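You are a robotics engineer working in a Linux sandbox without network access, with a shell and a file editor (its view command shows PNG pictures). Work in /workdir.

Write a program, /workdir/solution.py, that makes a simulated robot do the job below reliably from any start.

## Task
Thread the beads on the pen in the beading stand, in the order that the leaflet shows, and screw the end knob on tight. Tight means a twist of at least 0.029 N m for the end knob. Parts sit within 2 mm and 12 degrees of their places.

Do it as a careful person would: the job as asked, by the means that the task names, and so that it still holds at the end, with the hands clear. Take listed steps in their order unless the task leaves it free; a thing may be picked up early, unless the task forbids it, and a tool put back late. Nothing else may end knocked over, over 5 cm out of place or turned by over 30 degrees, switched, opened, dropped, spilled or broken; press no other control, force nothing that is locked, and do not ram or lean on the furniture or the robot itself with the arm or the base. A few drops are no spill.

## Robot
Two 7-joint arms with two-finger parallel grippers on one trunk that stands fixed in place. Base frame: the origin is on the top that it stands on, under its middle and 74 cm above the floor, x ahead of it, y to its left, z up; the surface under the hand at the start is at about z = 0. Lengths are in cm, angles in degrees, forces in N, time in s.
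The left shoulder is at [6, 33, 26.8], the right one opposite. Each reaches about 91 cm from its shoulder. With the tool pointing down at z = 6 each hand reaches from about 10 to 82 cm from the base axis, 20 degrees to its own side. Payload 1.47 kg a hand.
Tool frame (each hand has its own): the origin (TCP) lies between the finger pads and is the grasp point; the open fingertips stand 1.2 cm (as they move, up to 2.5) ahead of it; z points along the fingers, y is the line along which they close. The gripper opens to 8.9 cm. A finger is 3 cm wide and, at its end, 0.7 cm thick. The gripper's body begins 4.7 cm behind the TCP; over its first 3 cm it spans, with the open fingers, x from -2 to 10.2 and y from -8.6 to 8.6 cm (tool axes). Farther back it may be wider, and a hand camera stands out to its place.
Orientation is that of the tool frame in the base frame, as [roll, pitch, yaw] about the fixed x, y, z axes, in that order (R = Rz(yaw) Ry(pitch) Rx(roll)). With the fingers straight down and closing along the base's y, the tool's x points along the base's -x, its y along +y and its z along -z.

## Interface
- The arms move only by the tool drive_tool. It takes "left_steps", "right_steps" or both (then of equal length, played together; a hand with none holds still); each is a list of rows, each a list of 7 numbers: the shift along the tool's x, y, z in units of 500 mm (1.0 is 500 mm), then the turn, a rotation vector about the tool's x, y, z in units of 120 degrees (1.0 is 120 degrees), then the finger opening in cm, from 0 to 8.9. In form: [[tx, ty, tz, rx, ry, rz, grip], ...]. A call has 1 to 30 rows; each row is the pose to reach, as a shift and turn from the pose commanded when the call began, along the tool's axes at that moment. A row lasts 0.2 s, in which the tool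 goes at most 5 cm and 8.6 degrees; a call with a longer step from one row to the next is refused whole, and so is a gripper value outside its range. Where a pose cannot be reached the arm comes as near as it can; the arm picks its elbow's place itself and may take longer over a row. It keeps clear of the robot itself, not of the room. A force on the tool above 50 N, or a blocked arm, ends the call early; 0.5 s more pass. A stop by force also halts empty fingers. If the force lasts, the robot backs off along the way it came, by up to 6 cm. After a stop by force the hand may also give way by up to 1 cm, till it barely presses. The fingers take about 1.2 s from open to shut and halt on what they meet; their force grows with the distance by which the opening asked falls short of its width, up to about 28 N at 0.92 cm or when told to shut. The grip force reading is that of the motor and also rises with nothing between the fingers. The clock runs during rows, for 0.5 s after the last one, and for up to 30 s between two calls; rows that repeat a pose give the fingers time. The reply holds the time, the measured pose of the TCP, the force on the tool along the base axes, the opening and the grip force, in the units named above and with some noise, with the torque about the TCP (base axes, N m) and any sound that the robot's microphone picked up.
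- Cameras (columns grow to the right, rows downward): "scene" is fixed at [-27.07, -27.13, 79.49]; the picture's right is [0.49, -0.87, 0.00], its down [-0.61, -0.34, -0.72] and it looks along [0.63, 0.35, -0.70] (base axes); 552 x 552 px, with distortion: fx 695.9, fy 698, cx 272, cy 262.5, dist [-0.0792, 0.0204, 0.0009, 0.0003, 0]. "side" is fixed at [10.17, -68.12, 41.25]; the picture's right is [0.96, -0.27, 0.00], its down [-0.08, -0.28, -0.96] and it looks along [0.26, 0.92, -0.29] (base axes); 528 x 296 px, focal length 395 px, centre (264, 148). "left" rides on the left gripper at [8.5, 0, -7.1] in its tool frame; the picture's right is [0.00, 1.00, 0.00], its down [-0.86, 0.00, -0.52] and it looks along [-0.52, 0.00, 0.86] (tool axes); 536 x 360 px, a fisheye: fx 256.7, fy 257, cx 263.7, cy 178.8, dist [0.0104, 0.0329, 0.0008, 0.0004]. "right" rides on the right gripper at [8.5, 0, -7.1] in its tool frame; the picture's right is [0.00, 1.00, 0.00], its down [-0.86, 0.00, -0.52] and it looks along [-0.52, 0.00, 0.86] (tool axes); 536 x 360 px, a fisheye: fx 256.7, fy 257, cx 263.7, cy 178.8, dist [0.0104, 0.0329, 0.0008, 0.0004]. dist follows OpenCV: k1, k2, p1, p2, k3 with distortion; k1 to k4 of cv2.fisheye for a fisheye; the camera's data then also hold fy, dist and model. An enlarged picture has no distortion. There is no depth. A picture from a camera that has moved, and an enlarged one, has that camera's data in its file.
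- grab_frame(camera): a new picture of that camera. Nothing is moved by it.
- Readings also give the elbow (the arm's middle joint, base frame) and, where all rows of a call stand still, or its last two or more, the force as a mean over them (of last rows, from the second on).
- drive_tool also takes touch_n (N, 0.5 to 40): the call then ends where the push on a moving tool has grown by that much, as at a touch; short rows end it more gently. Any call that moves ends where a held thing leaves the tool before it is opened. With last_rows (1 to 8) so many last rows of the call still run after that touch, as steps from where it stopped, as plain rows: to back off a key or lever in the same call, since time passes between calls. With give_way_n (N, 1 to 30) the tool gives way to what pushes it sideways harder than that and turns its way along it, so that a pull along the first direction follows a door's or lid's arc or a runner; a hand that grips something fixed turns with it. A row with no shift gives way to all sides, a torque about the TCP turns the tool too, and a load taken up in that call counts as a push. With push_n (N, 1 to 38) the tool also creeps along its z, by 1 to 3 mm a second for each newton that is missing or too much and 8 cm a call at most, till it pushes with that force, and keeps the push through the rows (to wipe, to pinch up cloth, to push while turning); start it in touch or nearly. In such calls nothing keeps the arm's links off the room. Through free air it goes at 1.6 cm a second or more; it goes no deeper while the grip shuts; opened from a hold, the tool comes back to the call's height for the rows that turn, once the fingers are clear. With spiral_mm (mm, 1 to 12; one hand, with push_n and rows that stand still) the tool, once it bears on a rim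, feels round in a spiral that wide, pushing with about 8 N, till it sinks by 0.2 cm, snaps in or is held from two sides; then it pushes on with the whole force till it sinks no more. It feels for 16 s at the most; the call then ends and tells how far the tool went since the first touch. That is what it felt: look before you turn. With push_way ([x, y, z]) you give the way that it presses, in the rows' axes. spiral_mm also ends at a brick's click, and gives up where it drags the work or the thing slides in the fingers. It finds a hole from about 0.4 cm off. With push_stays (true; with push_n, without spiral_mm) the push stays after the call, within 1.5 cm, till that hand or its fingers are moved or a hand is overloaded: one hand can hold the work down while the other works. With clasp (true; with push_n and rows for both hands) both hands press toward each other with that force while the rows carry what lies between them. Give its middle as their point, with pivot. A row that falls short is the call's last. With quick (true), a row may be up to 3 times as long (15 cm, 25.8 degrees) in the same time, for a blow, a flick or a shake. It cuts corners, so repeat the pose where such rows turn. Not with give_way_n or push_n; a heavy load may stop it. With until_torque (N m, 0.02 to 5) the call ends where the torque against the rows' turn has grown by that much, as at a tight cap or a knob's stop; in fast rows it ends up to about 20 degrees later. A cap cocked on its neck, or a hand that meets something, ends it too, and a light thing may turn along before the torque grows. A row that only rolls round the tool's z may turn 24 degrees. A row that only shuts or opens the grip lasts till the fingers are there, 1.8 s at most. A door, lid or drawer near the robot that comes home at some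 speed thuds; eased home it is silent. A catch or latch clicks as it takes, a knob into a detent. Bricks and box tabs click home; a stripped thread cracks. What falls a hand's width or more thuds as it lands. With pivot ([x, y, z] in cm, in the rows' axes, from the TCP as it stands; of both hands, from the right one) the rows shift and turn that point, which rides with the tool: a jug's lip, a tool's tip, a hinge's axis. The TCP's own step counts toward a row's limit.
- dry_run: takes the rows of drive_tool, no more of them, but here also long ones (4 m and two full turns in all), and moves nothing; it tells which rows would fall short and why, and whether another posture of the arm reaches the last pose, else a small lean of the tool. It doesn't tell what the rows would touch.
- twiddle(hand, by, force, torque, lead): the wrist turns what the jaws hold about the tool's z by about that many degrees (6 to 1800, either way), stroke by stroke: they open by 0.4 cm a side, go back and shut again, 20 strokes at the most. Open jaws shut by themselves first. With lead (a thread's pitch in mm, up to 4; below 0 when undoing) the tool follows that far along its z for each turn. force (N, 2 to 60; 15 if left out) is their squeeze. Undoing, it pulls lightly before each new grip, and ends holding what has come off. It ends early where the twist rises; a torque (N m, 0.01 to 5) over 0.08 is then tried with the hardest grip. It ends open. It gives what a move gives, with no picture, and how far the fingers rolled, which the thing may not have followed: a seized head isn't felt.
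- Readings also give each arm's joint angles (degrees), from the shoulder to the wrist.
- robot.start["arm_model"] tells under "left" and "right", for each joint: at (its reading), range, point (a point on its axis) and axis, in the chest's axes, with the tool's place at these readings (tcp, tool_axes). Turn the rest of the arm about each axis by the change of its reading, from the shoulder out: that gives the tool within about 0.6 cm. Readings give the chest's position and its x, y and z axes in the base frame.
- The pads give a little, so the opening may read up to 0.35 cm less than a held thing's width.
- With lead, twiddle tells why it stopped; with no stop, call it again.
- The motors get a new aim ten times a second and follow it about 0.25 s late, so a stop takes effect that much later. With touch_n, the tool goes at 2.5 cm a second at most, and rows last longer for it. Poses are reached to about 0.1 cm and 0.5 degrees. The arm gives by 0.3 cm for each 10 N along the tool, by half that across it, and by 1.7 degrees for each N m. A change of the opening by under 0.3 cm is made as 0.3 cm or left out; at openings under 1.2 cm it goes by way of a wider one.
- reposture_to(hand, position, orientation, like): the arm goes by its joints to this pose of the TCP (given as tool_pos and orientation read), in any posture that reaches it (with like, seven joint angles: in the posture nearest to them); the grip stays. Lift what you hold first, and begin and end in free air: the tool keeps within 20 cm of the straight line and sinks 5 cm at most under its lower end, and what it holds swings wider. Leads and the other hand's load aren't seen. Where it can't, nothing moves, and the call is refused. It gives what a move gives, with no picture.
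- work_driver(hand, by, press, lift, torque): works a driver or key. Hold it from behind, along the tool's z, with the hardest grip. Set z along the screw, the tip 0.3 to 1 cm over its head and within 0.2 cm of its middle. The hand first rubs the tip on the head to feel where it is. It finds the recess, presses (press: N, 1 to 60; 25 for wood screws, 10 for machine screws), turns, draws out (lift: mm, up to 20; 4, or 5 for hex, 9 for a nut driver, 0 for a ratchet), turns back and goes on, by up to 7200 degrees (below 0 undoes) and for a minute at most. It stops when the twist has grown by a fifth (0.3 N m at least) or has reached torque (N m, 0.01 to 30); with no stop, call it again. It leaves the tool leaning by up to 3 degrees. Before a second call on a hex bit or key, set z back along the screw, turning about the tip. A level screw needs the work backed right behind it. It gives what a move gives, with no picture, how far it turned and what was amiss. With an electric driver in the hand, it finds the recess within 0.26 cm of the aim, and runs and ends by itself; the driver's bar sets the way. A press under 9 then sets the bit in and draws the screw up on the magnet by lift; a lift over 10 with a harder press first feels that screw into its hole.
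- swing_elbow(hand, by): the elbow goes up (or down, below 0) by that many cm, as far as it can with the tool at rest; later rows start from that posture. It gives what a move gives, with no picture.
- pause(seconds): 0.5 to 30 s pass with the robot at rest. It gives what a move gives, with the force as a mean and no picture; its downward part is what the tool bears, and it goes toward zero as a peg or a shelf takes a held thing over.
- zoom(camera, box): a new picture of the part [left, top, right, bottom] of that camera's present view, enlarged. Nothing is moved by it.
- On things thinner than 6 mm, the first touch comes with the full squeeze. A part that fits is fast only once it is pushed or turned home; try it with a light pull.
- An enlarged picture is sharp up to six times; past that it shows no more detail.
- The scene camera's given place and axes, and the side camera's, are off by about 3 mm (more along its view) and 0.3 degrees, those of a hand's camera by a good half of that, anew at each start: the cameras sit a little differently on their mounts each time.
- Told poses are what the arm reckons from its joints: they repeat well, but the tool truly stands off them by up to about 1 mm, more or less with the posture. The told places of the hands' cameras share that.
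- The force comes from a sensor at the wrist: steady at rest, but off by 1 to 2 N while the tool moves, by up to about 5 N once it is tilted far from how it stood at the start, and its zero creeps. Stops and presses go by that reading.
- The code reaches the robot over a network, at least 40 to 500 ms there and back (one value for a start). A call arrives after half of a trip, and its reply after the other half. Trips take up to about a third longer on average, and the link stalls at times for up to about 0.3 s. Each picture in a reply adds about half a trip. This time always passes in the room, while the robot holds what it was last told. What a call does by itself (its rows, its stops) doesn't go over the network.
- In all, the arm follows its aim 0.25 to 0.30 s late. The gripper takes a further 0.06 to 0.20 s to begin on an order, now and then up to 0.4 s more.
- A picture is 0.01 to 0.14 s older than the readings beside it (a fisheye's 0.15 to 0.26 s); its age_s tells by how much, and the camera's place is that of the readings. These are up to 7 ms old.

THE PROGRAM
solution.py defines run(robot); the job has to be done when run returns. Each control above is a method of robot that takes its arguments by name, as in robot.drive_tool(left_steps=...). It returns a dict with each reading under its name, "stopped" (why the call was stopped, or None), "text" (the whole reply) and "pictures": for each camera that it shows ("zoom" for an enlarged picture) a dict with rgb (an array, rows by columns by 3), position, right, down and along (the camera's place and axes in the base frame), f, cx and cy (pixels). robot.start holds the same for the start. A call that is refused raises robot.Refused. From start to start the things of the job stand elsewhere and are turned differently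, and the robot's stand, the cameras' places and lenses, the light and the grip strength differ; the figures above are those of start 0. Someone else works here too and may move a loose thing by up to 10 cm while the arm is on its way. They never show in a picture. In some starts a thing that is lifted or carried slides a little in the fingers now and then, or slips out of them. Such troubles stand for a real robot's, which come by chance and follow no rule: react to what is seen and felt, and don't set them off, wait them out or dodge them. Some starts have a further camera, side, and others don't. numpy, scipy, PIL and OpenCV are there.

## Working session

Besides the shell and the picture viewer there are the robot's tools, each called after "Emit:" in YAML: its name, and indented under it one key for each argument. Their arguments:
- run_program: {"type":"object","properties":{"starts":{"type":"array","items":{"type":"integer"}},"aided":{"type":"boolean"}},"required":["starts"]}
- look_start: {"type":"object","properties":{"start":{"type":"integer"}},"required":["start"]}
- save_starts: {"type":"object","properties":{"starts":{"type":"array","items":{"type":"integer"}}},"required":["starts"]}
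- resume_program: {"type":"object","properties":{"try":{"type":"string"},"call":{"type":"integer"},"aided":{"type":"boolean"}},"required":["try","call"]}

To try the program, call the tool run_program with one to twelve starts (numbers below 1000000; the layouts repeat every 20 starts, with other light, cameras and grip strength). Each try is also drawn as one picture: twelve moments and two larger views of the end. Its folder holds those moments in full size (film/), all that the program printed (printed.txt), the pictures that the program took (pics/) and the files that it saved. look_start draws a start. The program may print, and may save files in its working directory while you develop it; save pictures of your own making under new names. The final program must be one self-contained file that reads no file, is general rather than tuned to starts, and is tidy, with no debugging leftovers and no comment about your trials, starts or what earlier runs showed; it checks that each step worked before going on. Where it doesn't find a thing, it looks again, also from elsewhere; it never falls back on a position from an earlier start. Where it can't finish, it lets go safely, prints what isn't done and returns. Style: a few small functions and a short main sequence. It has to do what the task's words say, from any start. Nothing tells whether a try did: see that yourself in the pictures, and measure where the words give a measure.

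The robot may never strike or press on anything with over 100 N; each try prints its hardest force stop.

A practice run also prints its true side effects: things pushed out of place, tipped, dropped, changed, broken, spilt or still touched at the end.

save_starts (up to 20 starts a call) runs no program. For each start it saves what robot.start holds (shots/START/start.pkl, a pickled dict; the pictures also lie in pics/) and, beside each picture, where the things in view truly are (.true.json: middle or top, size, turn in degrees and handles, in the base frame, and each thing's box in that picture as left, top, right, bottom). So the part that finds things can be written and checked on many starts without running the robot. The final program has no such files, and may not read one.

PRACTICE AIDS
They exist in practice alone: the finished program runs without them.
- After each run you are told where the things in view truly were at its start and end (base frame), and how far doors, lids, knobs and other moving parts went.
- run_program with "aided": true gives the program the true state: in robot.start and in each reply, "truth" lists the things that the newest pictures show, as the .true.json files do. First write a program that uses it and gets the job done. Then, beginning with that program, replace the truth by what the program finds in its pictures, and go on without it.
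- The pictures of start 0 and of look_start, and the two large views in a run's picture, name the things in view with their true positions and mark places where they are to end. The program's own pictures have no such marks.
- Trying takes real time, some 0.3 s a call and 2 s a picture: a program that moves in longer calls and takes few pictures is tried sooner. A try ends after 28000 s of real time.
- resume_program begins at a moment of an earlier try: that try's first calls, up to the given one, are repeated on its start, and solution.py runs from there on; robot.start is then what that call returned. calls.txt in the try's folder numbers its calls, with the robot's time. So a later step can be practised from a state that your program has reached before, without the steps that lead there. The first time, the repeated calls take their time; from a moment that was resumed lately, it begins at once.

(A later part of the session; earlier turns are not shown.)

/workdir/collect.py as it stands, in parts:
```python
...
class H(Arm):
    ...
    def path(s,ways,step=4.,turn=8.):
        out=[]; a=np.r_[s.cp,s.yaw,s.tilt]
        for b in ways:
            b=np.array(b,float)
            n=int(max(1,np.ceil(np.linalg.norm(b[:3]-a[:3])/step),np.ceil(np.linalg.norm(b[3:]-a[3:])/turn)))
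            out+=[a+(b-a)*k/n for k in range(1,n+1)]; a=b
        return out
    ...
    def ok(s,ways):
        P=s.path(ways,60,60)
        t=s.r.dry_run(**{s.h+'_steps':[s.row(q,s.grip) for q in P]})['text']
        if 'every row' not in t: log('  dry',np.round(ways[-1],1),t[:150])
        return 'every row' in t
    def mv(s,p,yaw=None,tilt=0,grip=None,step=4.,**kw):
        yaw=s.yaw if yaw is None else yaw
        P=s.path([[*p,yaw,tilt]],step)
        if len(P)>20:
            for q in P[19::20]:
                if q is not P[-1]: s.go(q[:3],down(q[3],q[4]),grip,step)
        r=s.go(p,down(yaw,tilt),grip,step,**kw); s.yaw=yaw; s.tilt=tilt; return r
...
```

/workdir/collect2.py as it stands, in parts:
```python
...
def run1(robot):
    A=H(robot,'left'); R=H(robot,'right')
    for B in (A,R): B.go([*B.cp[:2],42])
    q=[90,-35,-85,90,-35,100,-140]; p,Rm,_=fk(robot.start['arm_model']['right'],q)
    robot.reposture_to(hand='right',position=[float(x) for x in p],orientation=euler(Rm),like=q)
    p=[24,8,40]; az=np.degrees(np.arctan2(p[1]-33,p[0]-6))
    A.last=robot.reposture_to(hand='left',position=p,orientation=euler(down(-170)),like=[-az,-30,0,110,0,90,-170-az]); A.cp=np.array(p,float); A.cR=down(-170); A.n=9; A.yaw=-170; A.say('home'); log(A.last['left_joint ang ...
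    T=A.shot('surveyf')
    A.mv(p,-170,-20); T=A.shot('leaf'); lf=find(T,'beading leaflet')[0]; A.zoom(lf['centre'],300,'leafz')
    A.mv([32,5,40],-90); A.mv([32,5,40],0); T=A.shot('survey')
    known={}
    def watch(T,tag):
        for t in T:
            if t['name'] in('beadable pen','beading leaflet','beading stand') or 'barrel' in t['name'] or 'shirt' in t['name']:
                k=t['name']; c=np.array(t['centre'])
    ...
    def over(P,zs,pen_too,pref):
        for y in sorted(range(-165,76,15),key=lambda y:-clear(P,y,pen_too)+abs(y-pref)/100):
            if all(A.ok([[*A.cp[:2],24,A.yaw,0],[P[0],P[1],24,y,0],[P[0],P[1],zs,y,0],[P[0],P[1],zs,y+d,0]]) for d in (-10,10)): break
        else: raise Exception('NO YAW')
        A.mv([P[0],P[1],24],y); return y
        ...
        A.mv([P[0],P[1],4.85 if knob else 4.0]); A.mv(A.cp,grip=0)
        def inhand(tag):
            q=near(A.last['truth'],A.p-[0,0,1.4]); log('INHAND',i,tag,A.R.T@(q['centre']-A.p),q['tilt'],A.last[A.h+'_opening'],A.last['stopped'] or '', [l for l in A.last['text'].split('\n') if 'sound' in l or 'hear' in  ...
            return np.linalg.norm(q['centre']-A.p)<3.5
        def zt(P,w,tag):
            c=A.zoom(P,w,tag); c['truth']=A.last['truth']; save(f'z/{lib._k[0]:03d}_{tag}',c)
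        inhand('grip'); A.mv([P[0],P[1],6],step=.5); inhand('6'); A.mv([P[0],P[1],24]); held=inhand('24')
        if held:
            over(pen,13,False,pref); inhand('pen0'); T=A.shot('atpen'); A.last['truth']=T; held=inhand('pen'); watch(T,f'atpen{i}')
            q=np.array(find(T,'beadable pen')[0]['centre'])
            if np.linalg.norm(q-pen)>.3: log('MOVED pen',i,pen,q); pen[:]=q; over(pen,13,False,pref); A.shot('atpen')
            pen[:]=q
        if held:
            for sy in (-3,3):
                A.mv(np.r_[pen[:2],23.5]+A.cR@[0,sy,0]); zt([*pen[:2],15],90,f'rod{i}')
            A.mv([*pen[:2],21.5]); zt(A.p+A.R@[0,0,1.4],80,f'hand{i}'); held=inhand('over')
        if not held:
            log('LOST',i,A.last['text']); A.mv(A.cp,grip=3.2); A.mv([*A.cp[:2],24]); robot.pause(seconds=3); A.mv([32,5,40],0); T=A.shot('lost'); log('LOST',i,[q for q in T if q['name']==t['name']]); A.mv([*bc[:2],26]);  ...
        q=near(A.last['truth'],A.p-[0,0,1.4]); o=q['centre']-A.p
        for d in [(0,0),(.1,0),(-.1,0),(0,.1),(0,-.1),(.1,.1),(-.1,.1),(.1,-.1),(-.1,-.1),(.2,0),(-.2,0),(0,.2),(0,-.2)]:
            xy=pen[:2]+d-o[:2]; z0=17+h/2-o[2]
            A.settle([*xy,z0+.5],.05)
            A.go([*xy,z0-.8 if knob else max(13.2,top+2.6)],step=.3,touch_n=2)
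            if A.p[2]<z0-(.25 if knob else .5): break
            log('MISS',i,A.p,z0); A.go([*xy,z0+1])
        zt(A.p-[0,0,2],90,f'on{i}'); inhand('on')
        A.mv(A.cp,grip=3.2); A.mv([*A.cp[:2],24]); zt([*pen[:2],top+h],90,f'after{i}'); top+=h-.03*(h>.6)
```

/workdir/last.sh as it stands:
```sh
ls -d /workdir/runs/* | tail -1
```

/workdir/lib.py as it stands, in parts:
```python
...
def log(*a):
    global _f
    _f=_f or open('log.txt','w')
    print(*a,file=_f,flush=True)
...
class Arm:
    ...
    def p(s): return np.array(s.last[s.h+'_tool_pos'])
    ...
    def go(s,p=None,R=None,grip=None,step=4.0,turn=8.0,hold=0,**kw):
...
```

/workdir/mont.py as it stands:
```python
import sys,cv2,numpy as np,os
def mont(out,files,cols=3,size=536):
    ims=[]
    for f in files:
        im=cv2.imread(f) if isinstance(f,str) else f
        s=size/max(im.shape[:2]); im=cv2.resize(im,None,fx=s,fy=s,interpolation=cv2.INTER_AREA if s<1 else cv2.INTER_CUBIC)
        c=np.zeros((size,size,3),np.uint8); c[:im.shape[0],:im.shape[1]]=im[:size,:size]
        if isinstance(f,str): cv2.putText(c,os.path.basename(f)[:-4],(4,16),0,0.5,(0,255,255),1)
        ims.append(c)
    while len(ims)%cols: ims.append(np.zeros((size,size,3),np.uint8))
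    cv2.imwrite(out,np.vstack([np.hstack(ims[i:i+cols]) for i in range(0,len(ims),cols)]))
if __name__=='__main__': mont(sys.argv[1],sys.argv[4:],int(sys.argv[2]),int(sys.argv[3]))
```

View /workdir/runs/014_start24/film.png

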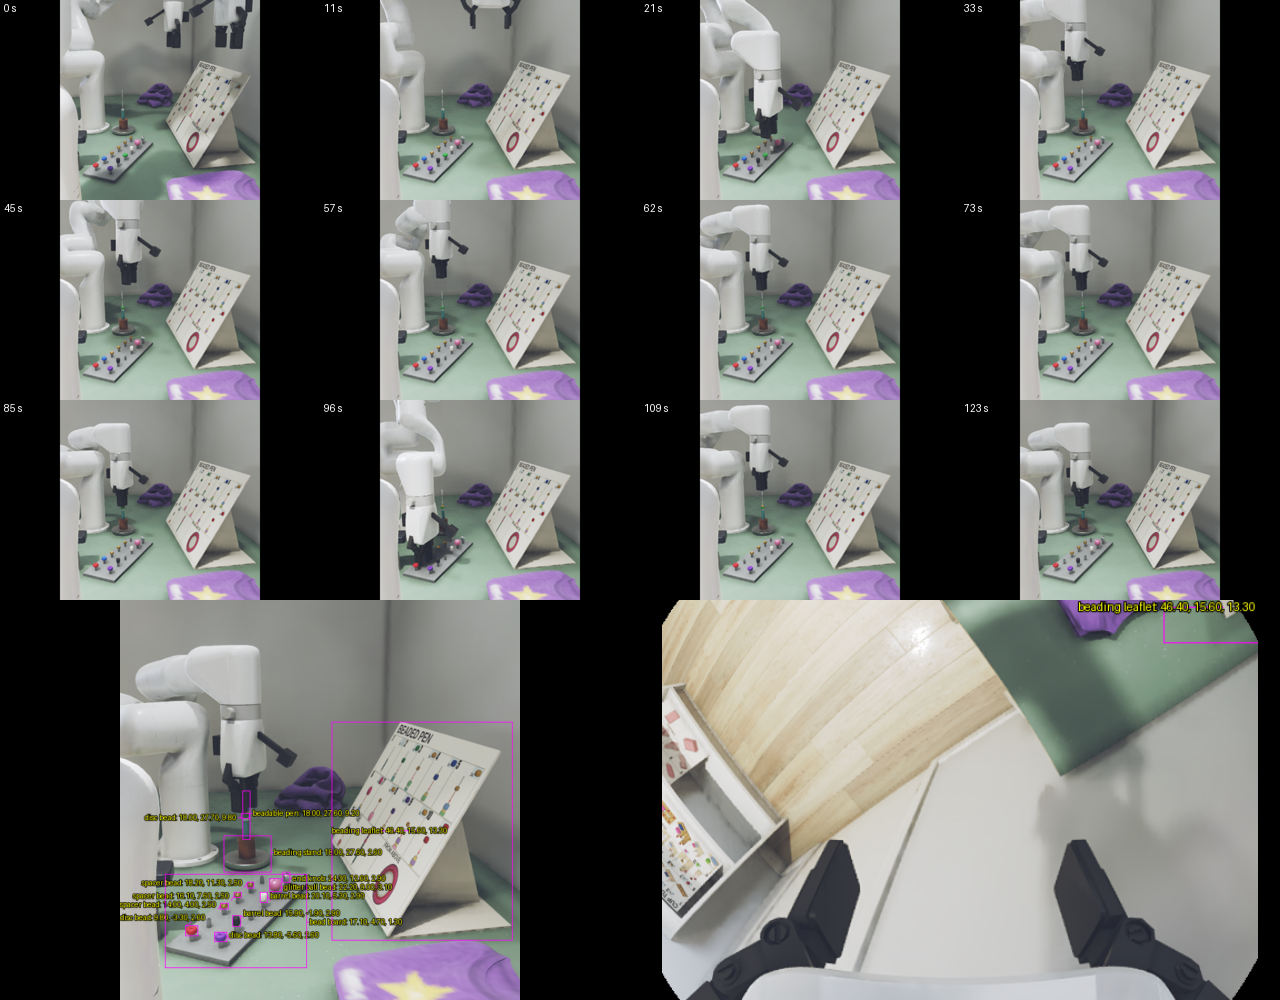

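```bash
cd /workdir && cat > solution.py <<'E'
import sys; sys.path.insert(0,'/workdir')
from lib import *
def run(robot):
    A=Arm(robot,'left'); log(A.p,A.last['left_joint angles'])
    def dry(tag,rows):
        log(tag,robot.dry_run(left_steps=rows)['text'][:260].replace('\n',' '))
    for g in (3.2,2.2,1.5):
        for st,n in ((4,3),(1,10),(.3,30)):
            dry(f'g{g} st{st}',[[0,0,-k*st/50,0,0,0,g] for k in range(1,n+1)])
    for dy in (-40,-30,-20,-10,10,20,30,40):
        dry(f'yaw {dy}',[[0,0,0,0,0,-dy/120,3.2]]+[[0,0,-k/50,0,0,-dy/120,3.2] for k in range(1,11)])
    for dx in (.1,.2,.4,.8):
        dry(f'dx {dx}',[[dx/50,0,-k/50,0,0,0,3.2] for k in range(0,11)])
    A.go(A.cp+[0,0,8],step=.3); log(A.last['left_joint angles'],A.last['text'])
E
```

```text
(no output)
```

Emit:
resume_program:
  try: "014_start24"
  call: 126

```text
start 24: the program ran to its end; ended at 123 s after 22 calls; force stops 0; side effects: none; picture: runs/015_start24/film.png
truly, at the start (base frame, cm): beadable pen middle [18.0, 27.5, 9.2], turned -90.0 degrees; disc bead middle [18.0, 1.7, 2.6], turned 60.0 degrees; spacer bead middle [20.3, 14.9, 2.5], turned 60.0 degrees; disc bead middle [11.9, 0.4, 2.6], turned 60.0 degrees; spacer bead middle [18.2, 11.3, 2.5], turned 60.0 degrees; glitter ball bead middle [22.2, 9.0, 3.1], turned 60.0 degrees; spacer bead middle [16.1, 7.6, 2.5], turned 60.0 degrees; disc bead middle [13.8, -5.6, 2.6], turned 60.0 degrees; spacer bead middle [14.0, 4.0, 2.5], turned 60.0 degrees; disc bead middle [9.8, -3.3, 2.6], turned 60.0 degrees; end knob middle [24.3, 12.6, 2.9], turned 60.0 degrees; beading leaflet middle [46.4, 15.6, 13.3], turned -90.0 degrees; beading stand middle [18.0, 27.5, 2.6], turned -90.0 degrees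; folded purple t-shirt middle [38.0, -23.0, 3.1], turned -89.0 degrees; folded purple t-shirt middle [39.0, -22.6, 1.0], turned -91.0 degrees; barrel bead middle [20.1, 5.3, 2.9], turned 60.0 degrees
truly, at the end (base frame, cm): beadable pen middle [18.0, 27.6, 9.2], turned -90.0 degrees; disc bead middle [18.0, 27.7, 9.8], turned -88.0 degrees; spacer bead middle [18.0, 27.7, 10.4], turned -95.0 degrees; disc bead middle [18.0, 27.7, 11.0], turned 60.0 degrees; spacer bead middle [18.2, 11.3, 2.5], turned 60.0 degrees; glitter ball bead middle [22.2, 9.0, 3.1], turned 60.0 degrees; spacer bead middle [16.1, 7.6, 2.5], turned 60.0 degrees; disc bead middle [13.8, -5.6, 2.6], turned 60.0 degrees; spacer bead middle [14.0, 4.0, 2.5], turned 60.0 degrees; disc bead middle [9.8, -3.3, 2.6], turned 60.0 degrees; end knob middle [24.3, 12.6, 2.9], turned 60.0 degrees; beading stand middle [18.0, 27.6, 2.6], turned -89.0 degrees; barrel bead middle [20.1, 5.3, 2.9], turned 60.0 degrees; bead board middle [17.1, 4.7, 1.3], turned -120.0 degrees; beading leaflet middle [46.4, 15.6, 13.3], turned -90.0 degrees; barrel bead middle [15.9, -1.9, 2.9], turned 60.0 degrees
```

```bash
cd /workdir && cat $(sh last.sh)/log.txt | cut -c1-260
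```

```text
[17.86 27.61 13.21] [53.7, -97.5, -31.8, 181.1, -31.6, 96.3, 24.1]
g3.2 st4 left hand would fall short: row 1, 2, 3 (row 1: the arm would meet the robot's body; short by 3.7 cm and 0.0 degrees; another posture of the arm reaches the last pose)
g3.2 st1 left hand would fall short: row 1, 2, 3, 4, 5, 6, 7, 8, 9, 10 (row 1: the arm would meet the robot's body; short by 0.7 cm and 0.0 degrees; another posture of the arm reaches the last pose)
g3.2 st0.3 left hand would fall short: row 3, 4, 5, 6, 7, 8, 9, 10, 11, 12, 13, 14, 15, 16, 17, 18, 19, 20, 21, 22, 23, 24, 25, 26, 27, 28, 29, 30 (row 3: the arm would meet the robot's body; short by 0.6 cm and 0.0 degrees; another posture of the arm reaches 
g2.2 st4 left hand would fall short: row 1, 2, 3 (row 1: the arm would meet the robot's body; short by 3.7 cm and 0.0 degrees; another posture of the arm reaches the last pose)
g2.2 st1 left hand would fall short: row 1, 2, 3, 4, 5, 6, 7, 8, 9, 10 (row 1: the arm would meet the robot's body; short by 0.7 cm and 0.0 degrees; another posture of the arm reaches the last pose)
g2.2 st0.3 left hand would fall short: row 3, 4, 5, 6, 7, 8, 9, 10, 11, 12, 13, 14, 15, 16, 17, 18, 19, 20, 21, 22, 23, 24, 25, 26, 27, 28, 29, 30 (row 3: the arm would meet the robot's body; short by 0.6 cm and 0.0 degrees; another posture of the arm reaches 
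g1.5 st4 left hand would fall short: row 1, 2, 3 (row 1: the arm would meet the robot's body; short by 3.7 cm and 0.0 degrees; another posture of the arm reaches the last pose)
g1.5 st1 left hand would fall short: row 1, 2, 3, 4, 5, 6, 7, 8, 9, 10 (row 1: the arm would meet the robot's body; short by 0.7 cm and 0.0 degrees; another posture of the arm reaches the last pose)
g1.5 st0.3 left hand would fall short: row 3, 4, 5, 6, 7, 8, 9, 10, 11, 12, 13, 14, 15, 16, 17, 18, 19, 20, 21, 22, 23, 24, 25, 26, 27, 28, 29, 30 (row 3: the arm would meet the robot's body; short by 0.6 cm and 0.0 degrees; another posture of the arm reaches 
yaw -40 left hand would fall short: row 1, 2, 3, 4, 5, 6, 7, 8, 9, 10, 11 (row 1: the arm would meet the robot's body; short by 0.0 cm and 36.0 degrees; another posture of the arm reaches the last pose)
yaw -30 left hand would fall short: row 1, 2, 3, 4, 5, 6, 7, 8, 9, 10, 11 (row 1: the arm would meet the robot's body; short by 0.0 cm and 25.0 degrees; another posture of the arm reaches the last pose)
yaw -20 left hand would fall short: row 1, 2, 3, 4, 5, 6, 7, 8, 9, 10, 11 (row 1: the arm would meet the robot's body; short by 0.0 cm and 16.0 degrees; another posture of the arm reaches the last pose)
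yaw -10 left hand would fall short: row 1, 2, 3, 4, 5, 6, 7, 8, 9, 10, 11 (row 1: the arm would meet the robot's body; short by 0.0 cm and 5.0 degrees; another posture of the arm reaches the last pose)
yaw 10 left hand would fall short: row 2, 3, 4, 5, 6, 7, 8, 9, 10, 11 (row 2: the arm would meet the robot's body; short by 1.0 cm and 0.0 degrees; another posture of the arm reaches the last pose)
yaw 20 left hand would fall short: row 1, 2, 3, 4, 5, 6, 7, 8, 9, 10, 11 (row 1: the arm would meet the robot's body; short by 0.0 cm and 9.0 degrees; another posture of the arm reaches the last pose)
yaw 30 left hand would fall short: row 1, 2, 3, 4, 5, 6, 7, 8, 9, 10, 11 (row 1: the arm would meet the robot's body; short by 0.0 cm and 19.0 degrees; another posture of the arm reaches the last pose)
yaw 40 left hand would fall short: row 1, 2, 3, 4, 5, 6, 7, 8, 9, 10, 11 (row 1: the arm would meet the robot's body; short by 0.0 cm and 30.0 degrees; another posture of the arm reaches the last pose)
dx 0.1 left hand would fall short: row 2 (row 2: the arm would meet the robot's body; short by 0.5 cm and 0.0 degrees; another posture of the arm reaches the last pose)
dx 0.2 left hand would fall short: row 3 (row 3: the arm would meet the robot's body; short by 0.9 cm and 0.0 degrees; another posture of the arm reaches the last pose)
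dx 0.4 every row is in reach
dx 0.8 every row is in reach
left go [17.86 27.61 21.21] -> [17.89 27.6  13.58] [179.8, -0.2, -30.3] F [-0.2, -0.1, 0.1] T [-0.01, -0.05, -0.02] op 3.18 0.1 t 123.1  
[53.0, -96.5, -30.1, 180.6, -30.0, 95.7, 23.1] time: 123.1
left_tool_pos: [17.89, 27.6, 13.58]
left_orientation: [179.8, -0.2, -30.3]
left_force: [-0.2, -0.1, 0.1]
left_wrist_torque: [-0.01, -0.05, -0.02]
left_opening: 3.18
left_grasp_force: 0.1
left_joint angles: [53.0, -96.5, -30.1, 180.6, -30.0, 95.7, 23.1]
left_elbow: [-9.71, 58.29, 28.01]
left hand out of reach, approached as far as the arm can: row 3 (row 3: the arm would meet the robot's body; short by 0.6 cm and 0.0 degrees)
right_tool_pos: [49.85, -51.18, 33.68]
right_orientation: [-175.5, -5.5, 143.9]
right_force: [0.3, -0.4, 0.2]
right_wrist_torque: [0.06, 0.03, -0.01]
right_opening: 8.88
right_grasp_force: 0.1
right_joint angles: [90.1, -35.4, -84.9, 89.9, -35.2, 100.2, -139.9]
right_elbow: [11.31, -49.59, 51.0]
left joints allow a turn about the tool's z of: [0.0, 0.0]
chest position: [-0.01, -0.02, 26.79]
chest axes: [[1.0, 0.0, 0.0], [0.0, 1.0, 0.0], [0.0, 0.0, 1.0]]
```

```bash
cd /workdir && python - <<'E'
s=open('collect2.py').read()
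s=s.replace("""        for d in [(0,0)""","""        zr=max(13.2,top+2.6)
        while zr<17.5 and not A.ok([[*pen[:2],zr-2,A.yaw,0],[*pen[:2],zr,A.yaw,0],[*pen[:2],zr+2,A.yaw,0],[*pen[:2],24,A.yaw,0]]): zr+=1
        for d in [(0,0)""").replace("else max(13.2,top+2.6)]","else zr]").replace("over(pen,13,","over(pen,17,")
s=s.replace("A.mv(A.cp,grip=3.2); A.mv([*A.cp[:2],24]); zt(","A.mv(A.cp,grip=3.2); A.mv([*A.cp[:2],24]); assert A.p[2]>23; zt(")
open('collect2.py','w').write(s)
E
cp collect2.py solution.py
```

```text
(no output)
```

Emit:
run_program:
  starts: [21,22,25,27,32,37]
  aided: true

```text
start 21: the program ran to its end; ended at 332 s after 316 calls; force stops 0; side effects: none; picture: runs/016_start21/film.png
truly, at the start (base frame, cm): beadable pen middle [18.0, 22.5, 9.2], turned -90.0 degrees; disc bead middle [15.8, -1.3, 2.6], turned 76.0 degrees; spacer bead middle [14.4, 12.0, 2.5], turned 76.0 degrees; disc bead middle [10.3, -4.3, 2.6], turned 76.0 degrees; spacer bead middle [13.4, 8.0, 2.5], turned 76.0 degrees; glitter ball bead middle [17.8, 6.9, 3.1], turned 76.0 degrees; spacer bead middle [12.3, 3.9, 2.5], turned 76.0 degrees; disc bead middle [13.8, -9.5, 2.6], turned 76.0 degrees; spacer bead middle [11.3, -0.2, 2.5], turned 76.0 degrees; disc bead middle [9.3, -8.3, 2.6], turned 76.0 degrees; end knob middle [18.8, 10.9, 2.9], turned 76.0 degrees; beading leaflet middle [42.7, 11.2, 13.3], turned -69.0 degrees; folded purple t-shirt middle [38.0, -28.0, 3.1], turned -89.0 degrees; folded purple t-shirt middle [39.0, -27.6, 1.0], turned -91.0 degrees; beading stand middle [18.0, 22.5, 2.6], turned -90.0 degrees; barrel bead middle [16.8, 2.8, 2.9], turned 76.0 degrees
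truly, at the end (base frame, cm): beadable pen middle [18.0, 22.5, 9.2], turned -90.0 degrees; disc bead middle [18.0, 22.5, 9.8], turned 65.0 degrees; spacer bead middle [18.0, 22.4, 10.4], turned 63.0 degrees; disc bead middle [18.1, 22.5, 11.0], turned 68.0 degrees; spacer bead middle [18.0, 22.4, 11.6], turned 51.0 degrees; glitter ball bead middle [18.0, 22.4, 12.8], turned 70.0 degrees; spacer bead middle [18.0, 22.4, 14.0], turned 67.0 degrees; disc bead middle [18.0, 22.5, 14.6], turned 67.0 degrees; spacer bead middle [18.1, 22.5, 15.2], turned 57.0 degrees; disc bead middle [18.0, 22.5, 15.8], turned 70.0 degrees; end knob middle [18.0, 22.5, 17.4], turned 68.0 degrees; beading stand middle [18.0, 22.5, 2.6], turned -90.0 degrees; barrel bead middle [16.9, 2.8, 2.9], turned 76.0 degrees; beading leaflet middle [42.7, 11.2, 13.3], turned -69.0 degrees; bead board middle [14.1, 1.3, 1.3], turned -104.0 degrees; barrel bead middle [14.8, -5.4, 2.9], turned 76.0 degrees

start 22: the program ran to its end; ended at 9 s after 7 calls; force stops 0; side effects: none; picture: runs/016_start22/film.png
truly, at the start (base frame, cm): beadable pen middle [28.0, 27.5, 9.2], turned -90.0 degrees; disc bead middle [24.4, 0.4, 2.6], turned 60.0 degrees; spacer bead middle [26.8, 13.6, 2.5], turned 60.0 degrees; disc bead middle [18.3, -0.9, 2.6], turned 60.0 degrees; spacer bead middle [24.7, 10.0, 2.5], turned 60.0 degrees; glitter ball bead middle [28.6, 7.7, 3.1], turned 60.0 degrees; spacer bead middle [22.5, 6.4, 2.5], turned 60.0 degrees; disc bead middle [20.1, -6.8, 2.6], turned 60.0 degrees; spacer bead middle [20.4, 2.8, 2.5], turned 60.0 degrees; disc bead middle [16.1, -4.5, 2.6], turned 60.0 degrees; end knob middle [30.7, 11.3, 2.9], turned 60.0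 degrees; folded purple t-shirt middle [48.0, -22.9, 3.1], turned -89.0 degrees; beading leaflet middle [55.5, 20.4, 13.3], turned -82.0 degrees; barrel bead middle [22.2, -3.2, 2.9], turned 60.0 degrees; beading stand middle [28.0, 27.5, 2.6], turned -90.0 degrees; barrel bead middle [26.5, 4.0, 2.9], turned 60.0 degrees
truly, at the end (base frame, cm): beadable pen middle [28.0, 27.5, 9.2], turned -90.0 degrees; disc bead middle [24.4, 0.4, 2.6], turned 60.0 degrees; spacer bead middle [26.8, 13.6, 2.5], turned 60.0 degrees; disc bead middle [18.3, -0.9, 2.6], turned 60.0 degrees; spacer bead middle [24.7, 10.0, 2.5], turned 60.0 degrees; glitter ball bead middle [28.6, 7.7, 3.1], turned 60.0 degrees; spacer bead middle [22.5, 6.4, 2.5], turned 60.0 degrees; disc bead middle [20.1, -6.8, 2.6], turned 60.0 degrees; spacer bead middle [20.4, 2.8, 2.5], turned 60.0 degrees; disc bead middle [16.1, -4.5, 2.6], turned 60.0 degrees; end knob middle [30.7, 11.3, 2.9], turned 60.0 degrees; barrel bead middle [26.5, 4.0, 2.9], turned 60.0 degrees; barrel bead middle [22.2, -3.2, 2.9], turned 60.0 degrees; bead board middle [23.4, 3.4, 1.3], turned -120.0 degrees; folded purple t-shirt middle [48.0, -22.9, 3.1], turned -89.0 degrees; beading stand middle [28.0, 27.5, 2.6], turned -90.0 degrees

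start 25: the program ran to its end; ended at 105 s after 78 calls; force stops 0; side effects: none; picture: runs/016_start25/film.png
truly, at the start (base frame, cm): beadable pen middle [18.0, 27.5, 9.2], turned -90.0 degrees; disc bead middle [24.7, 2.2, 2.6], turned 76.0 degrees; spacer bead middle [23.3, 15.5, 2.5], turned 76.0 degrees; disc bead middle [19.2, -0.8, 2.6], turned 76.0 degrees; spacer bead middle [22.3, 11.4, 2.5], turned 76.0 degrees; glitter ball bead middle [26.7, 10.3, 3.1], turned 76.0 degrees; spacer bead middle [21.2, 7.4, 2.5], turned 76.0 degrees; disc bead middle [22.6, -6.0, 2.6], turned 76.0 degrees; spacer bead middle [20.2, 3.3, 2.5], turned 76.0 degrees; disc bead middle [18.1, -4.8, 2.6], turned 76.0 degrees; end knob middle [27.8, 14.4, 2.9], turned 76.0 degrees; beading leaflet middle [42.7, 28.9, 13.3], turned -90.0 degrees; folded purple t-shirt middle [38.0, -23.0, 3.1], turned -89.0 degrees; barrel bead middle [23.6, -1.9, 2.9], turned 76.0 degrees; folded purple t-shirt middle [39.0, -22.5, 1.0], turned -91.0 degrees; barrel bead middle [25.7, 6.2, 2.9], turned 76.0 degrees
truly, at the end (base frame, cm): beadable pen middle [18.0, 27.5, 9.2], turned -90.0 degrees; disc bead middle [18.0, 27.4, 9.8], turned 100.0 degrees; spacer bead middle [18.0, 27.5, 10.4], turned 92.0 degrees; disc bead middle [19.2, -0.8, 2.6], turned 76.0 degrees; spacer bead middle [22.3, 11.4, 2.5], turned 76.0 degrees; glitter ball bead middle [26.7, 10.3, 3.1], turned 76.0 degrees; spacer bead middle [21.2, 7.4, 2.5], turned 76.0 degrees; disc bead middle [22.6, -6.0, 2.6], turned 76.0 degrees; spacer bead middle [20.2, 3.3, 2.5], turned 76.0 degrees; disc bead middle [18.1, -4.8, 2.6], turned 76.0 degrees; end knob middle [27.8, 14.4, 2.9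], turned 76.0 degrees; beading stand middle [18.0, 27.5, 2.6], turned -90.0 degrees; beading leaflet middle [42.7, 28.9, 13.3], turned -90.0 degrees; barrel bead middle [25.7, 6.2, 2.9], turned 76.0 degrees; bead board middle [22.9, 4.8, 1.3], turned -104.0 degrees; barrel bead middle [23.6, -1.9, 2.9], turned 76.0 degrees

start 27: the program ran to its end; ended at 8 s after 7 calls; force stops 0; side effects: none; picture: runs/016_start27/film.png
truly, at the start (base frame, cm): beadable pen middle [28.0, 22.5, 9.2], turned -90.0 degrees; disc bead middle [34.7, -3.5, 2.6], turned 71.0 degrees; spacer bead middle [34.4, 9.9, 2.5], turned 71.0 degrees; disc bead middle [28.9, -5.9, 2.6], turned 71.0 degrees; spacer bead middle [33.0, 6.0, 2.5], turned 71.0 degrees; glitter ball bead middle [37.4, 4.5, 3.1], turned 71.0 degrees; spacer bead middle [31.7, 2.0, 2.5], turned 71.0 degrees; disc bead middle [31.9, -11.4, 2.6], turned 71.0 degrees; spacer bead middle [30.3, -2.0, 2.5], turned 71.0 degrees; disc bead middle [27.6, -9.9, 2.6], turned 71.0 degrees; end knob middle [38.7, 8.5, 2.9], turned 71.0 degrees; beading leaflet middle [56.6, 17.9, 13.3], turned -98.0 degrees; barrel bead middle [33.3, -7.4, 2.9], turned 71.0 degrees; beading stand middle [28.0, 22.5, 2.6], turned -90.0 degrees; barrel bead middle [36.0, 0.5, 2.9], turned 71.0 degrees; bead board middle [33.2, -0.7, 1.3], turned -109.0 degrees
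truly, at the end (base frame, cm): beadable pen middle [28.0, 22.5, 9.2], turned -90.0 degrees; disc bead middle [34.7, -3.5, 2.6], turned 71.0 degrees; spacer bead middle [34.4, 9.9, 2.5], turned 71.0 degrees; disc bead middle [28.9, -5.9, 2.6], turned 71.0 degrees; spacer bead middle [33.0, 6.0, 2.5], turned 71.0 degrees; glitter ball bead middle [37.4, 4.5, 3.1], turned 71.0 degrees; spacer bead middle [31.7, 2.0, 2.5], turned 71.0 degrees; disc bead middle [31.9, -11.4, 2.6], turned 71.0 degrees; spacer bead middle [30.3, -2.0, 2.5], turned 71.0 degrees; disc bead middle [27.6, -9.9, 2.6], turned 71.0 degrees; end knob middle [38.7, 8.5, 2.9], turned 71.0 degrees; folded purple t-shirt middle [48.0, -27.9, 3.1], turned -89.0 degrees; barrel bead middle [36.0, 0.5, 2.9], turned 71.0 degrees; folded purple t-shirt middle [49.0, -27.5, 1.0], turned -91.0 degrees; barrel bead middle [33.3, -7.4, 2.9], turned 71.0 degrees; beading stand middle [28.0, 22.5, 2.6], turned -90.0 degrees

start 32: the program ran to its end; ended at 346 s after 319 calls; force stops 0; side effects: none; picture: runs/016_start32/film.png
truly, at the start (base frame, cm): beadable pen middle [23.0, 7.5, 9.2], turned -90.0 degrees; disc bead middle [25.1, -17.8, 2.6], turned 80.0 degrees; spacer bead middle [22.9, -4.5, 2.5], turned 80.0 degrees; disc bead middle [19.9, -21.1, 2.6], turned 80.0 degrees; spacer bead middle [22.1, -8.7, 2.5], turned 80.0 degrees; glitter ball bead middle [26.7, -9.5, 3.1], turned 80.0 degrees; spacer bead middle [21.4, -12.8, 2.5], turned 80.0 degrees; disc bead middle [23.6, -26.0, 2.6], turned 80.0 degrees; spacer bead middle [20.6, -16.9, 2.5], turned 80.0 degrees; disc bead middle [19.1, -25.2, 2.6], turned 80.0 degrees; end knob middle [27.4, -5.4,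 2.9], turned 80.0 degrees; beading leaflet middle [47.4, -6.3, 13.3], turned -95.0 degrees; folded purple t-shirt middle [43.0, -43.0, 3.1], turned -89.0 degrees; folded purple t-shirt middle [44.0, -42.6, 1.0], turned -91.0 degrees; barrel bead middle [24.4, -21.9, 2.9], turned 80.0 degrees; barrel bead middle [25.9, -13.6, 2.9], turned 80.0 degrees
truly, at the end (base frame, cm): beadable pen middle [23.0, 7.5, 9.2], turned -90.0 degrees; disc bead middle [23.0, 7.5, 9.8], turned 69.0 degrees; disc bead middle [23.0, 7.6, 11.0], turned 72.0 degrees; glitter ball bead middle [23.0, 7.6, 12.8], turned 73.0 degrees; spacer bead middle [23.0, 7.5, 14.0], turned 60.0 degrees; disc bead middle [23.0, 7.5, 14.6], turned 71.0 degrees; spacer bead middle [23.0, 7.5, 15.2], turned 70.0 degrees; disc bead middle [23.0, 7.6, 15.8], turned 71.0 degrees; end knob middle [23.0, 7.5, 17.4], turned 79.0 degrees; beading stand middle [23.0, 7.5, 2.6], turned -90.0 degrees; barrel bead middle [25.8, -13.6, 2.9], turned 79.0 degrees; beading leaflet middle [47.4, -6.3, 13.3], turned -95.0 degrees; folded purple t-shirt middle [43.0, -43.0, 3.1], turned -89.0 degrees; bead board middle [23.2, -15.3, 1.3], turned -101.0 degrees; folded purple t-shirt middle [44.0, -42.6, 1.0], turned -91.0 degrees; barrel bead middle [24.3, -21.9, 2.9], turned 79.0 degrees

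start 37: the program ran to its end; ended at 270 s after 322 calls; force stops 0; side effects: none; picture: runs/016_start37/film.png
truly, at the start (base frame, cm): beadable pen middle [13.0, 17.5, 9.2], turned -90.0 degrees; disc bead middle [19.8, -7.7, 2.6], turned 75.0 degrees; spacer bead middle [18.6, 5.7, 2.5], turned 75.0 degrees; disc bead middle [14.2, -10.5, 2.6], turned 75.0 degrees; spacer bead middle [17.5, 1.6, 2.5], turned 75.0 degrees; glitter ball bead middle [21.9, 0.4, 3.1], turned 75.0 degrees; spacer bead middle [16.4, -2.4, 2.5], turned 75.0 degrees; disc bead middle [17.6, -15.8, 2.6], turned 75.0 degrees; spacer bead middle [15.3, -6.5, 2.5], turned 75.0 degrees; disc bead middle [13.1, -14.6, 2.6], turned 75.0 degrees; end knob middle [23.0, 4.5, 2.9], turned 75.0 degrees; folded purple t-shirt middle [33.0, -33.0, 3.1], turned -89.0 degrees; folded purple t-shirt middle [34.0, -32.6, 1.0], turned -91.0 degrees; beading leaflet middle [42.0, 19.3, 13.3], turned -87.0 degrees; barrel bead middle [18.7, -11.7, 2.9], turned 75.0 degrees; barrel bead middle [20.8, -3.6, 2.9], turned 75.0 degrees
truly, at the end (base frame, cm): beadable pen middle [13.0, 17.5, 9.2], turned -90.0 degrees; disc bead middle [13.0, 17.5, 9.8], turned 93.0 degrees; spacer bead middle [13.1, 17.5, 10.4], turned 100.0 degrees; disc bead middle [13.0, 17.5, 11.0], turned 87.0 degrees; spacer bead middle [13.0, 17.5, 11.6], turned 86.0 degrees; glitter ball bead middle [13.0, 17.5, 12.8], turned 85.0 degrees; spacer bead middle [13.1, 17.5, 14.0], turned 96.0 degrees; disc bead middle [13.1, 17.5, 14.6], turned 87.0 degrees; spacer bead middle [13.1, 17.5, 15.2], turned 87.0 degrees; disc bead middle [13.0, 17.5, 15.8], turned 89.0 degrees; end knob middle [13.1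, 17.5, 17.4], turned 84.0 degrees; beading stand middle [13.0, 17.5, 2.6], turned -90.0 degrees; barrel bead middle [20.8, -3.6, 2.9], turned 75.0 degrees; beading leaflet middle [42.0, 19.3, 13.3], turned -87.0 degrees; bead board middle [18.1, -5.1, 1.3], turned -105.0 degrees; barrel bead middle [18.7, -11.7, 2.9], turned 75.0 degrees
```

```bash
cd /workdir; for d in runs/016*; do echo $d; grep -E 'MOVED|LOST|EXC|NOW|Error' $d/log.txt | cut -c1-200 | head -12; echo miss $(grep MISS $d/log.txt | cut -d' ' -f2 | tr '\n' ' '); done
```

```text
runs/016_start21
miss
runs/016_start22
EXC Traceback (most recent call last):
IndexError: list index out of range
miss
runs/016_start25
EXC Traceback (most recent call last):
AssertionError
miss
runs/016_start27
EXC Traceback (most recent call last):
IndexError: list index out of range
miss
runs/016_start32
miss
runs/016_start37
miss
```

```bash
cd /workdir && grep -vE 'INHAND' runs/016_start25/log.txt | tail -22 | cut -c1-220; for d in runs/016_start{21,32,37}; do echo $d; grep -E 'INHAND . (grip|on)' $d/log.txt | cut -d' ' -f2- | tr '\n' '|' | tr -s ' '; echo; done;  python mont.py v/a.png 3 536 runs/016_start22/z/001*.png runs/016_start22/z/002*.png runs/016_start21/z/001*.png runs/016_start21/z/002*.png runs/016_start21/z/003*.png runs/016_start32/z/003*.png
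```

```text
left go [23.29 15.5   4.  ] -> [23.24 15.52  3.98] [-179.9, -0.1, -105.1] F [0.1, -0.2, 0.4] T [0.03, 0.0, 0.01] op 1.2 22.7 t 78.2  
left go [23.3 15.5  6. ] -> [23.3  15.43  5.99] [-179.8, -0.1, -105.1] F [0.1, -0.1, -0.2] T [0.02, 0.01, 0.0] op 1.2 22.9 t 80.2  
left go [23.3 15.5 24. ] -> [23.17 15.51 23.99] [-179.9, 0.0, -105.1] F [0.2, 0.2, -0.3] T [-0.03, 0.03, 0.0] op 1.2 22.5 t 82.3  
left go [18.  27.5 24. ] -> [17.97 27.47 23.95] [-179.7, -0.2, -90.4] F [0.0, -0.1, 0.0] T [0.02, 0.01, 0.0] op 1.2 22.9 t 85.1  
left go [21.  27.5 23.5] -> [21.05 27.53 23.47] [-179.9, -0.2, -90.1] F [-0.1, -0.1, 0.0] T [0.01, -0.01, 0.0] op 1.2 22.5 t 87.0  
left go [15.  27.5 23.5] -> [16.26 27.59 23.43] [-179.9, -0.1, -90.1] F [0.4, 0.1, -0.2] T [-0.01, 0.06, 0.0] op 1.2 22.9 t 89.0  
left go [18.  27.5 21.5] -> [17.94 27.45 21.5 ] [-179.9, -0.2, -90.0] F [0.1, 0.0, -0.3] T [-0.02, 0.02, 0.0] op 1.2 22.3 t 91.0  
left go [18.04 27.55 19.25] -> [18.12 27.53 19.3 ] [-179.8, -0.2, -90.0] F [-0.1, 0.2, 0.3] T [-0.04, -0.02, 0.0] op 1.2 23.3 t 93.4  
left go [18.04 27.55 19.4 ] -> [18.09 27.53 19.41] [-179.8, -0.2, -90.1] F [0.1, 0.0, -0.1] T [-0.01, 0.02, 0.0] op 1.2 22.7 t 94.6  
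left go [18.04 27.55 19.25] -> [18.01 27.58 19.26] [-179.8, -0.2, -90.1] F [-0.2, 0.5, 0.1] T [-0.08, -0.04, 0.01] op 1.2 22.8 t 95.8  
left go [18.04 27.55 13.2 ] -> [18.08 27.53 13.24] [-179.9, -0.1, -90.1] F [0.3, 0.0, -0.4] T [-0.02, 0.03, 0.01] op 1.2 22.8 t 101.0  
left go [18.05 27.55 13.21] -> [18.08 27.54 13.23] [-179.9, -0.1, -90.1] F [0.0, 0.1, -0.1] T [-0.02, -0.01, 0.0] op 3.2 0.1 t 103.6  
left go [18.05 27.55 24.  ] -> [18.05 27.55 20.57] [-179.9, -0.1, -90.1] F [0.1, 0.2, -0.1] T [-0.03, 0.0, -0.01] op 3.2 0.0 t 105.2  
EXC Traceback (most recent call last):
  File "solution.py", line 8, in run
    try: run1(robot)
         ~~~~^^^^^^^
  File "solution.py", line 88, in run1
    A.mv(A.cp,grip=3.2); A.mv([*A.cp[:2],24]); assert A.p[2]>23; zt([*pen[:2],top+h],90,f'after{i}'); top+=h-.03*(h>.6)
                                                      ^^^^^^^^^
AssertionError

runs/016_start21
0 grip [ 0. -0.07 1.36] 0 1.48 |0 on [-0.05 -0. 1.41] 0 1.48 |1 grip [0.03 0.02 1.51] 0 1.15 |1 on [ 0. -0.02 1.6 ] 0 1.15 |2 grip [-0.03 -0.05 1.37] 1 1.48 |2 on [-0.04 -0.07 1.39] 1 1.48 |3 grip [0.05 0.01 1.49] 0 1.15 |3 on [ 0.08 -0.04 1.52] 0 1.15 |4 grip [-0.1 -0.01 0.92] 0 1.95 |4 on [-0.11 0. 0.84] 0 1.95 |5 grip [0.02 0.01 1.49] 0 1.12 |5 on [ 0.04 -0.04 1.5 ] 0 1.12 |6 grip [-0. -0.03 1.44] 0 1.48 |6 on [-0.01 0.03 1.51] 0 1.48 |7 grip [-0.03 -0. 1.51] 2 1.2 |7 on [-0. -0.05 1.54] 2 1.15 |8 grip [0.1 0.03 1.39] 0 1.48 |8 on [0.02 0.02 1.23] 0 1.4 |9 grip [0.02 0.02 2.01] 0 1.27 |9 on [ 0.02 -0.01 1.7 ] 0 1.25 stopped in row 5 (left hand): the force on the tool changed by as much as was asked; the commanded pose now lies on the row's line, as far along as the tool got |
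runs/016_start32
0 grip [ 0.02 -0.02 1.39] 0 1.48 |0 on [-0.06 0.01 1.42] 0 1.48 |1 grip [ 0.01 -0.04 1.48] 1 1.2 |1 on [ 0.02 -0.05 1.57] 1 1.2 |2 grip [ 0.03 -0.01 1.37] 1 1.48 |2 on [-0.01 -0.02 1.43] 1 1.48 |3 grip [ 0.01 -0.03 1.53] 0 1.2 |3 on [-0.06 0.02 1.53] 0 1.2 |4 grip [-0.03 0.01 0.87] 0 2.0 |4 on [-0.03 0.02 0.81] 0 2.0 |5 grip [-0.01 0.02 1.46] 1 1.2 |5 on [-0.03 -0.06 1.47] 1 1.2 |6 grip [ 0.01 -0.03 1.45] 0 1.48 |6 on [-0.05 -0.06 1.49] 0 1.48 |7 grip [-0.05 0.03 1.51] 0 1.2 |7 on [-0.07 -0.02 1.6 ] 0 1.2 |8 grip [0.03 0.01 1.39] 0 1.48 |8 on [-0.02 -0.07 1.45] 0 1.48 |9 grip [-0.03 0.03 1.98] 0 1.28 |9 on [-0.06 0.01 2.02] 0 1.28 stopped in row 5 (left hand): the force on the tool changed by as much as was asked; the commanded pose now lies on the row's line, as far along as the tool got |
runs/016_start37
0 grip [ 0. -0. 1.42] 0 1.49 |0 on [-0.07 -0.02 1.44] 0 1.49 |1 grip [ 0. -0.04 1.45] 1 1.15 |1 on [-0.11 0.02 1.55] 1 1.15 |2 grip [0.03 0.01 1.38] 0 1.49 |2 on [0.04 0. 1.37] 0 1.49 |3 grip [-0.04 0.03 1.51] 0 1.15 |3 on [-0.04 0.08 1.37] 0 1.12 |4 grip [ 0.05 -0.03 0.89] 1 1.95 |4 on [0.03 0.02 0.79] 1 1.95 |5 grip [-0.06 -0.02 1.52] 1 1.15 |5 on [-0.1 0.02 1.56] 1 1.15 |6 grip [ 0.06 -0.01 1.39] 0 1.49 |6 on [ 0.03 -0.02 1.43] 0 1.49 |7 grip [0.02 0.02 1.44] 0 1.15 |7 on [0.01 0.03 1.36] 0 1.12 |8 grip [ 0.02 -0.02 1.37] 0 1.49 |8 on [0.09 0.05 1.43] 0 1.49 |9 grip [-0.03 0. 1.89] 0 1.24 |9 on [-0.02 0.05 1.95] 0 1.24 stopped in row 5 (left hand): the force on the tool changed by as much as was asked; the commanded pose now lies on the row's line, as far along as the tool got |
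```

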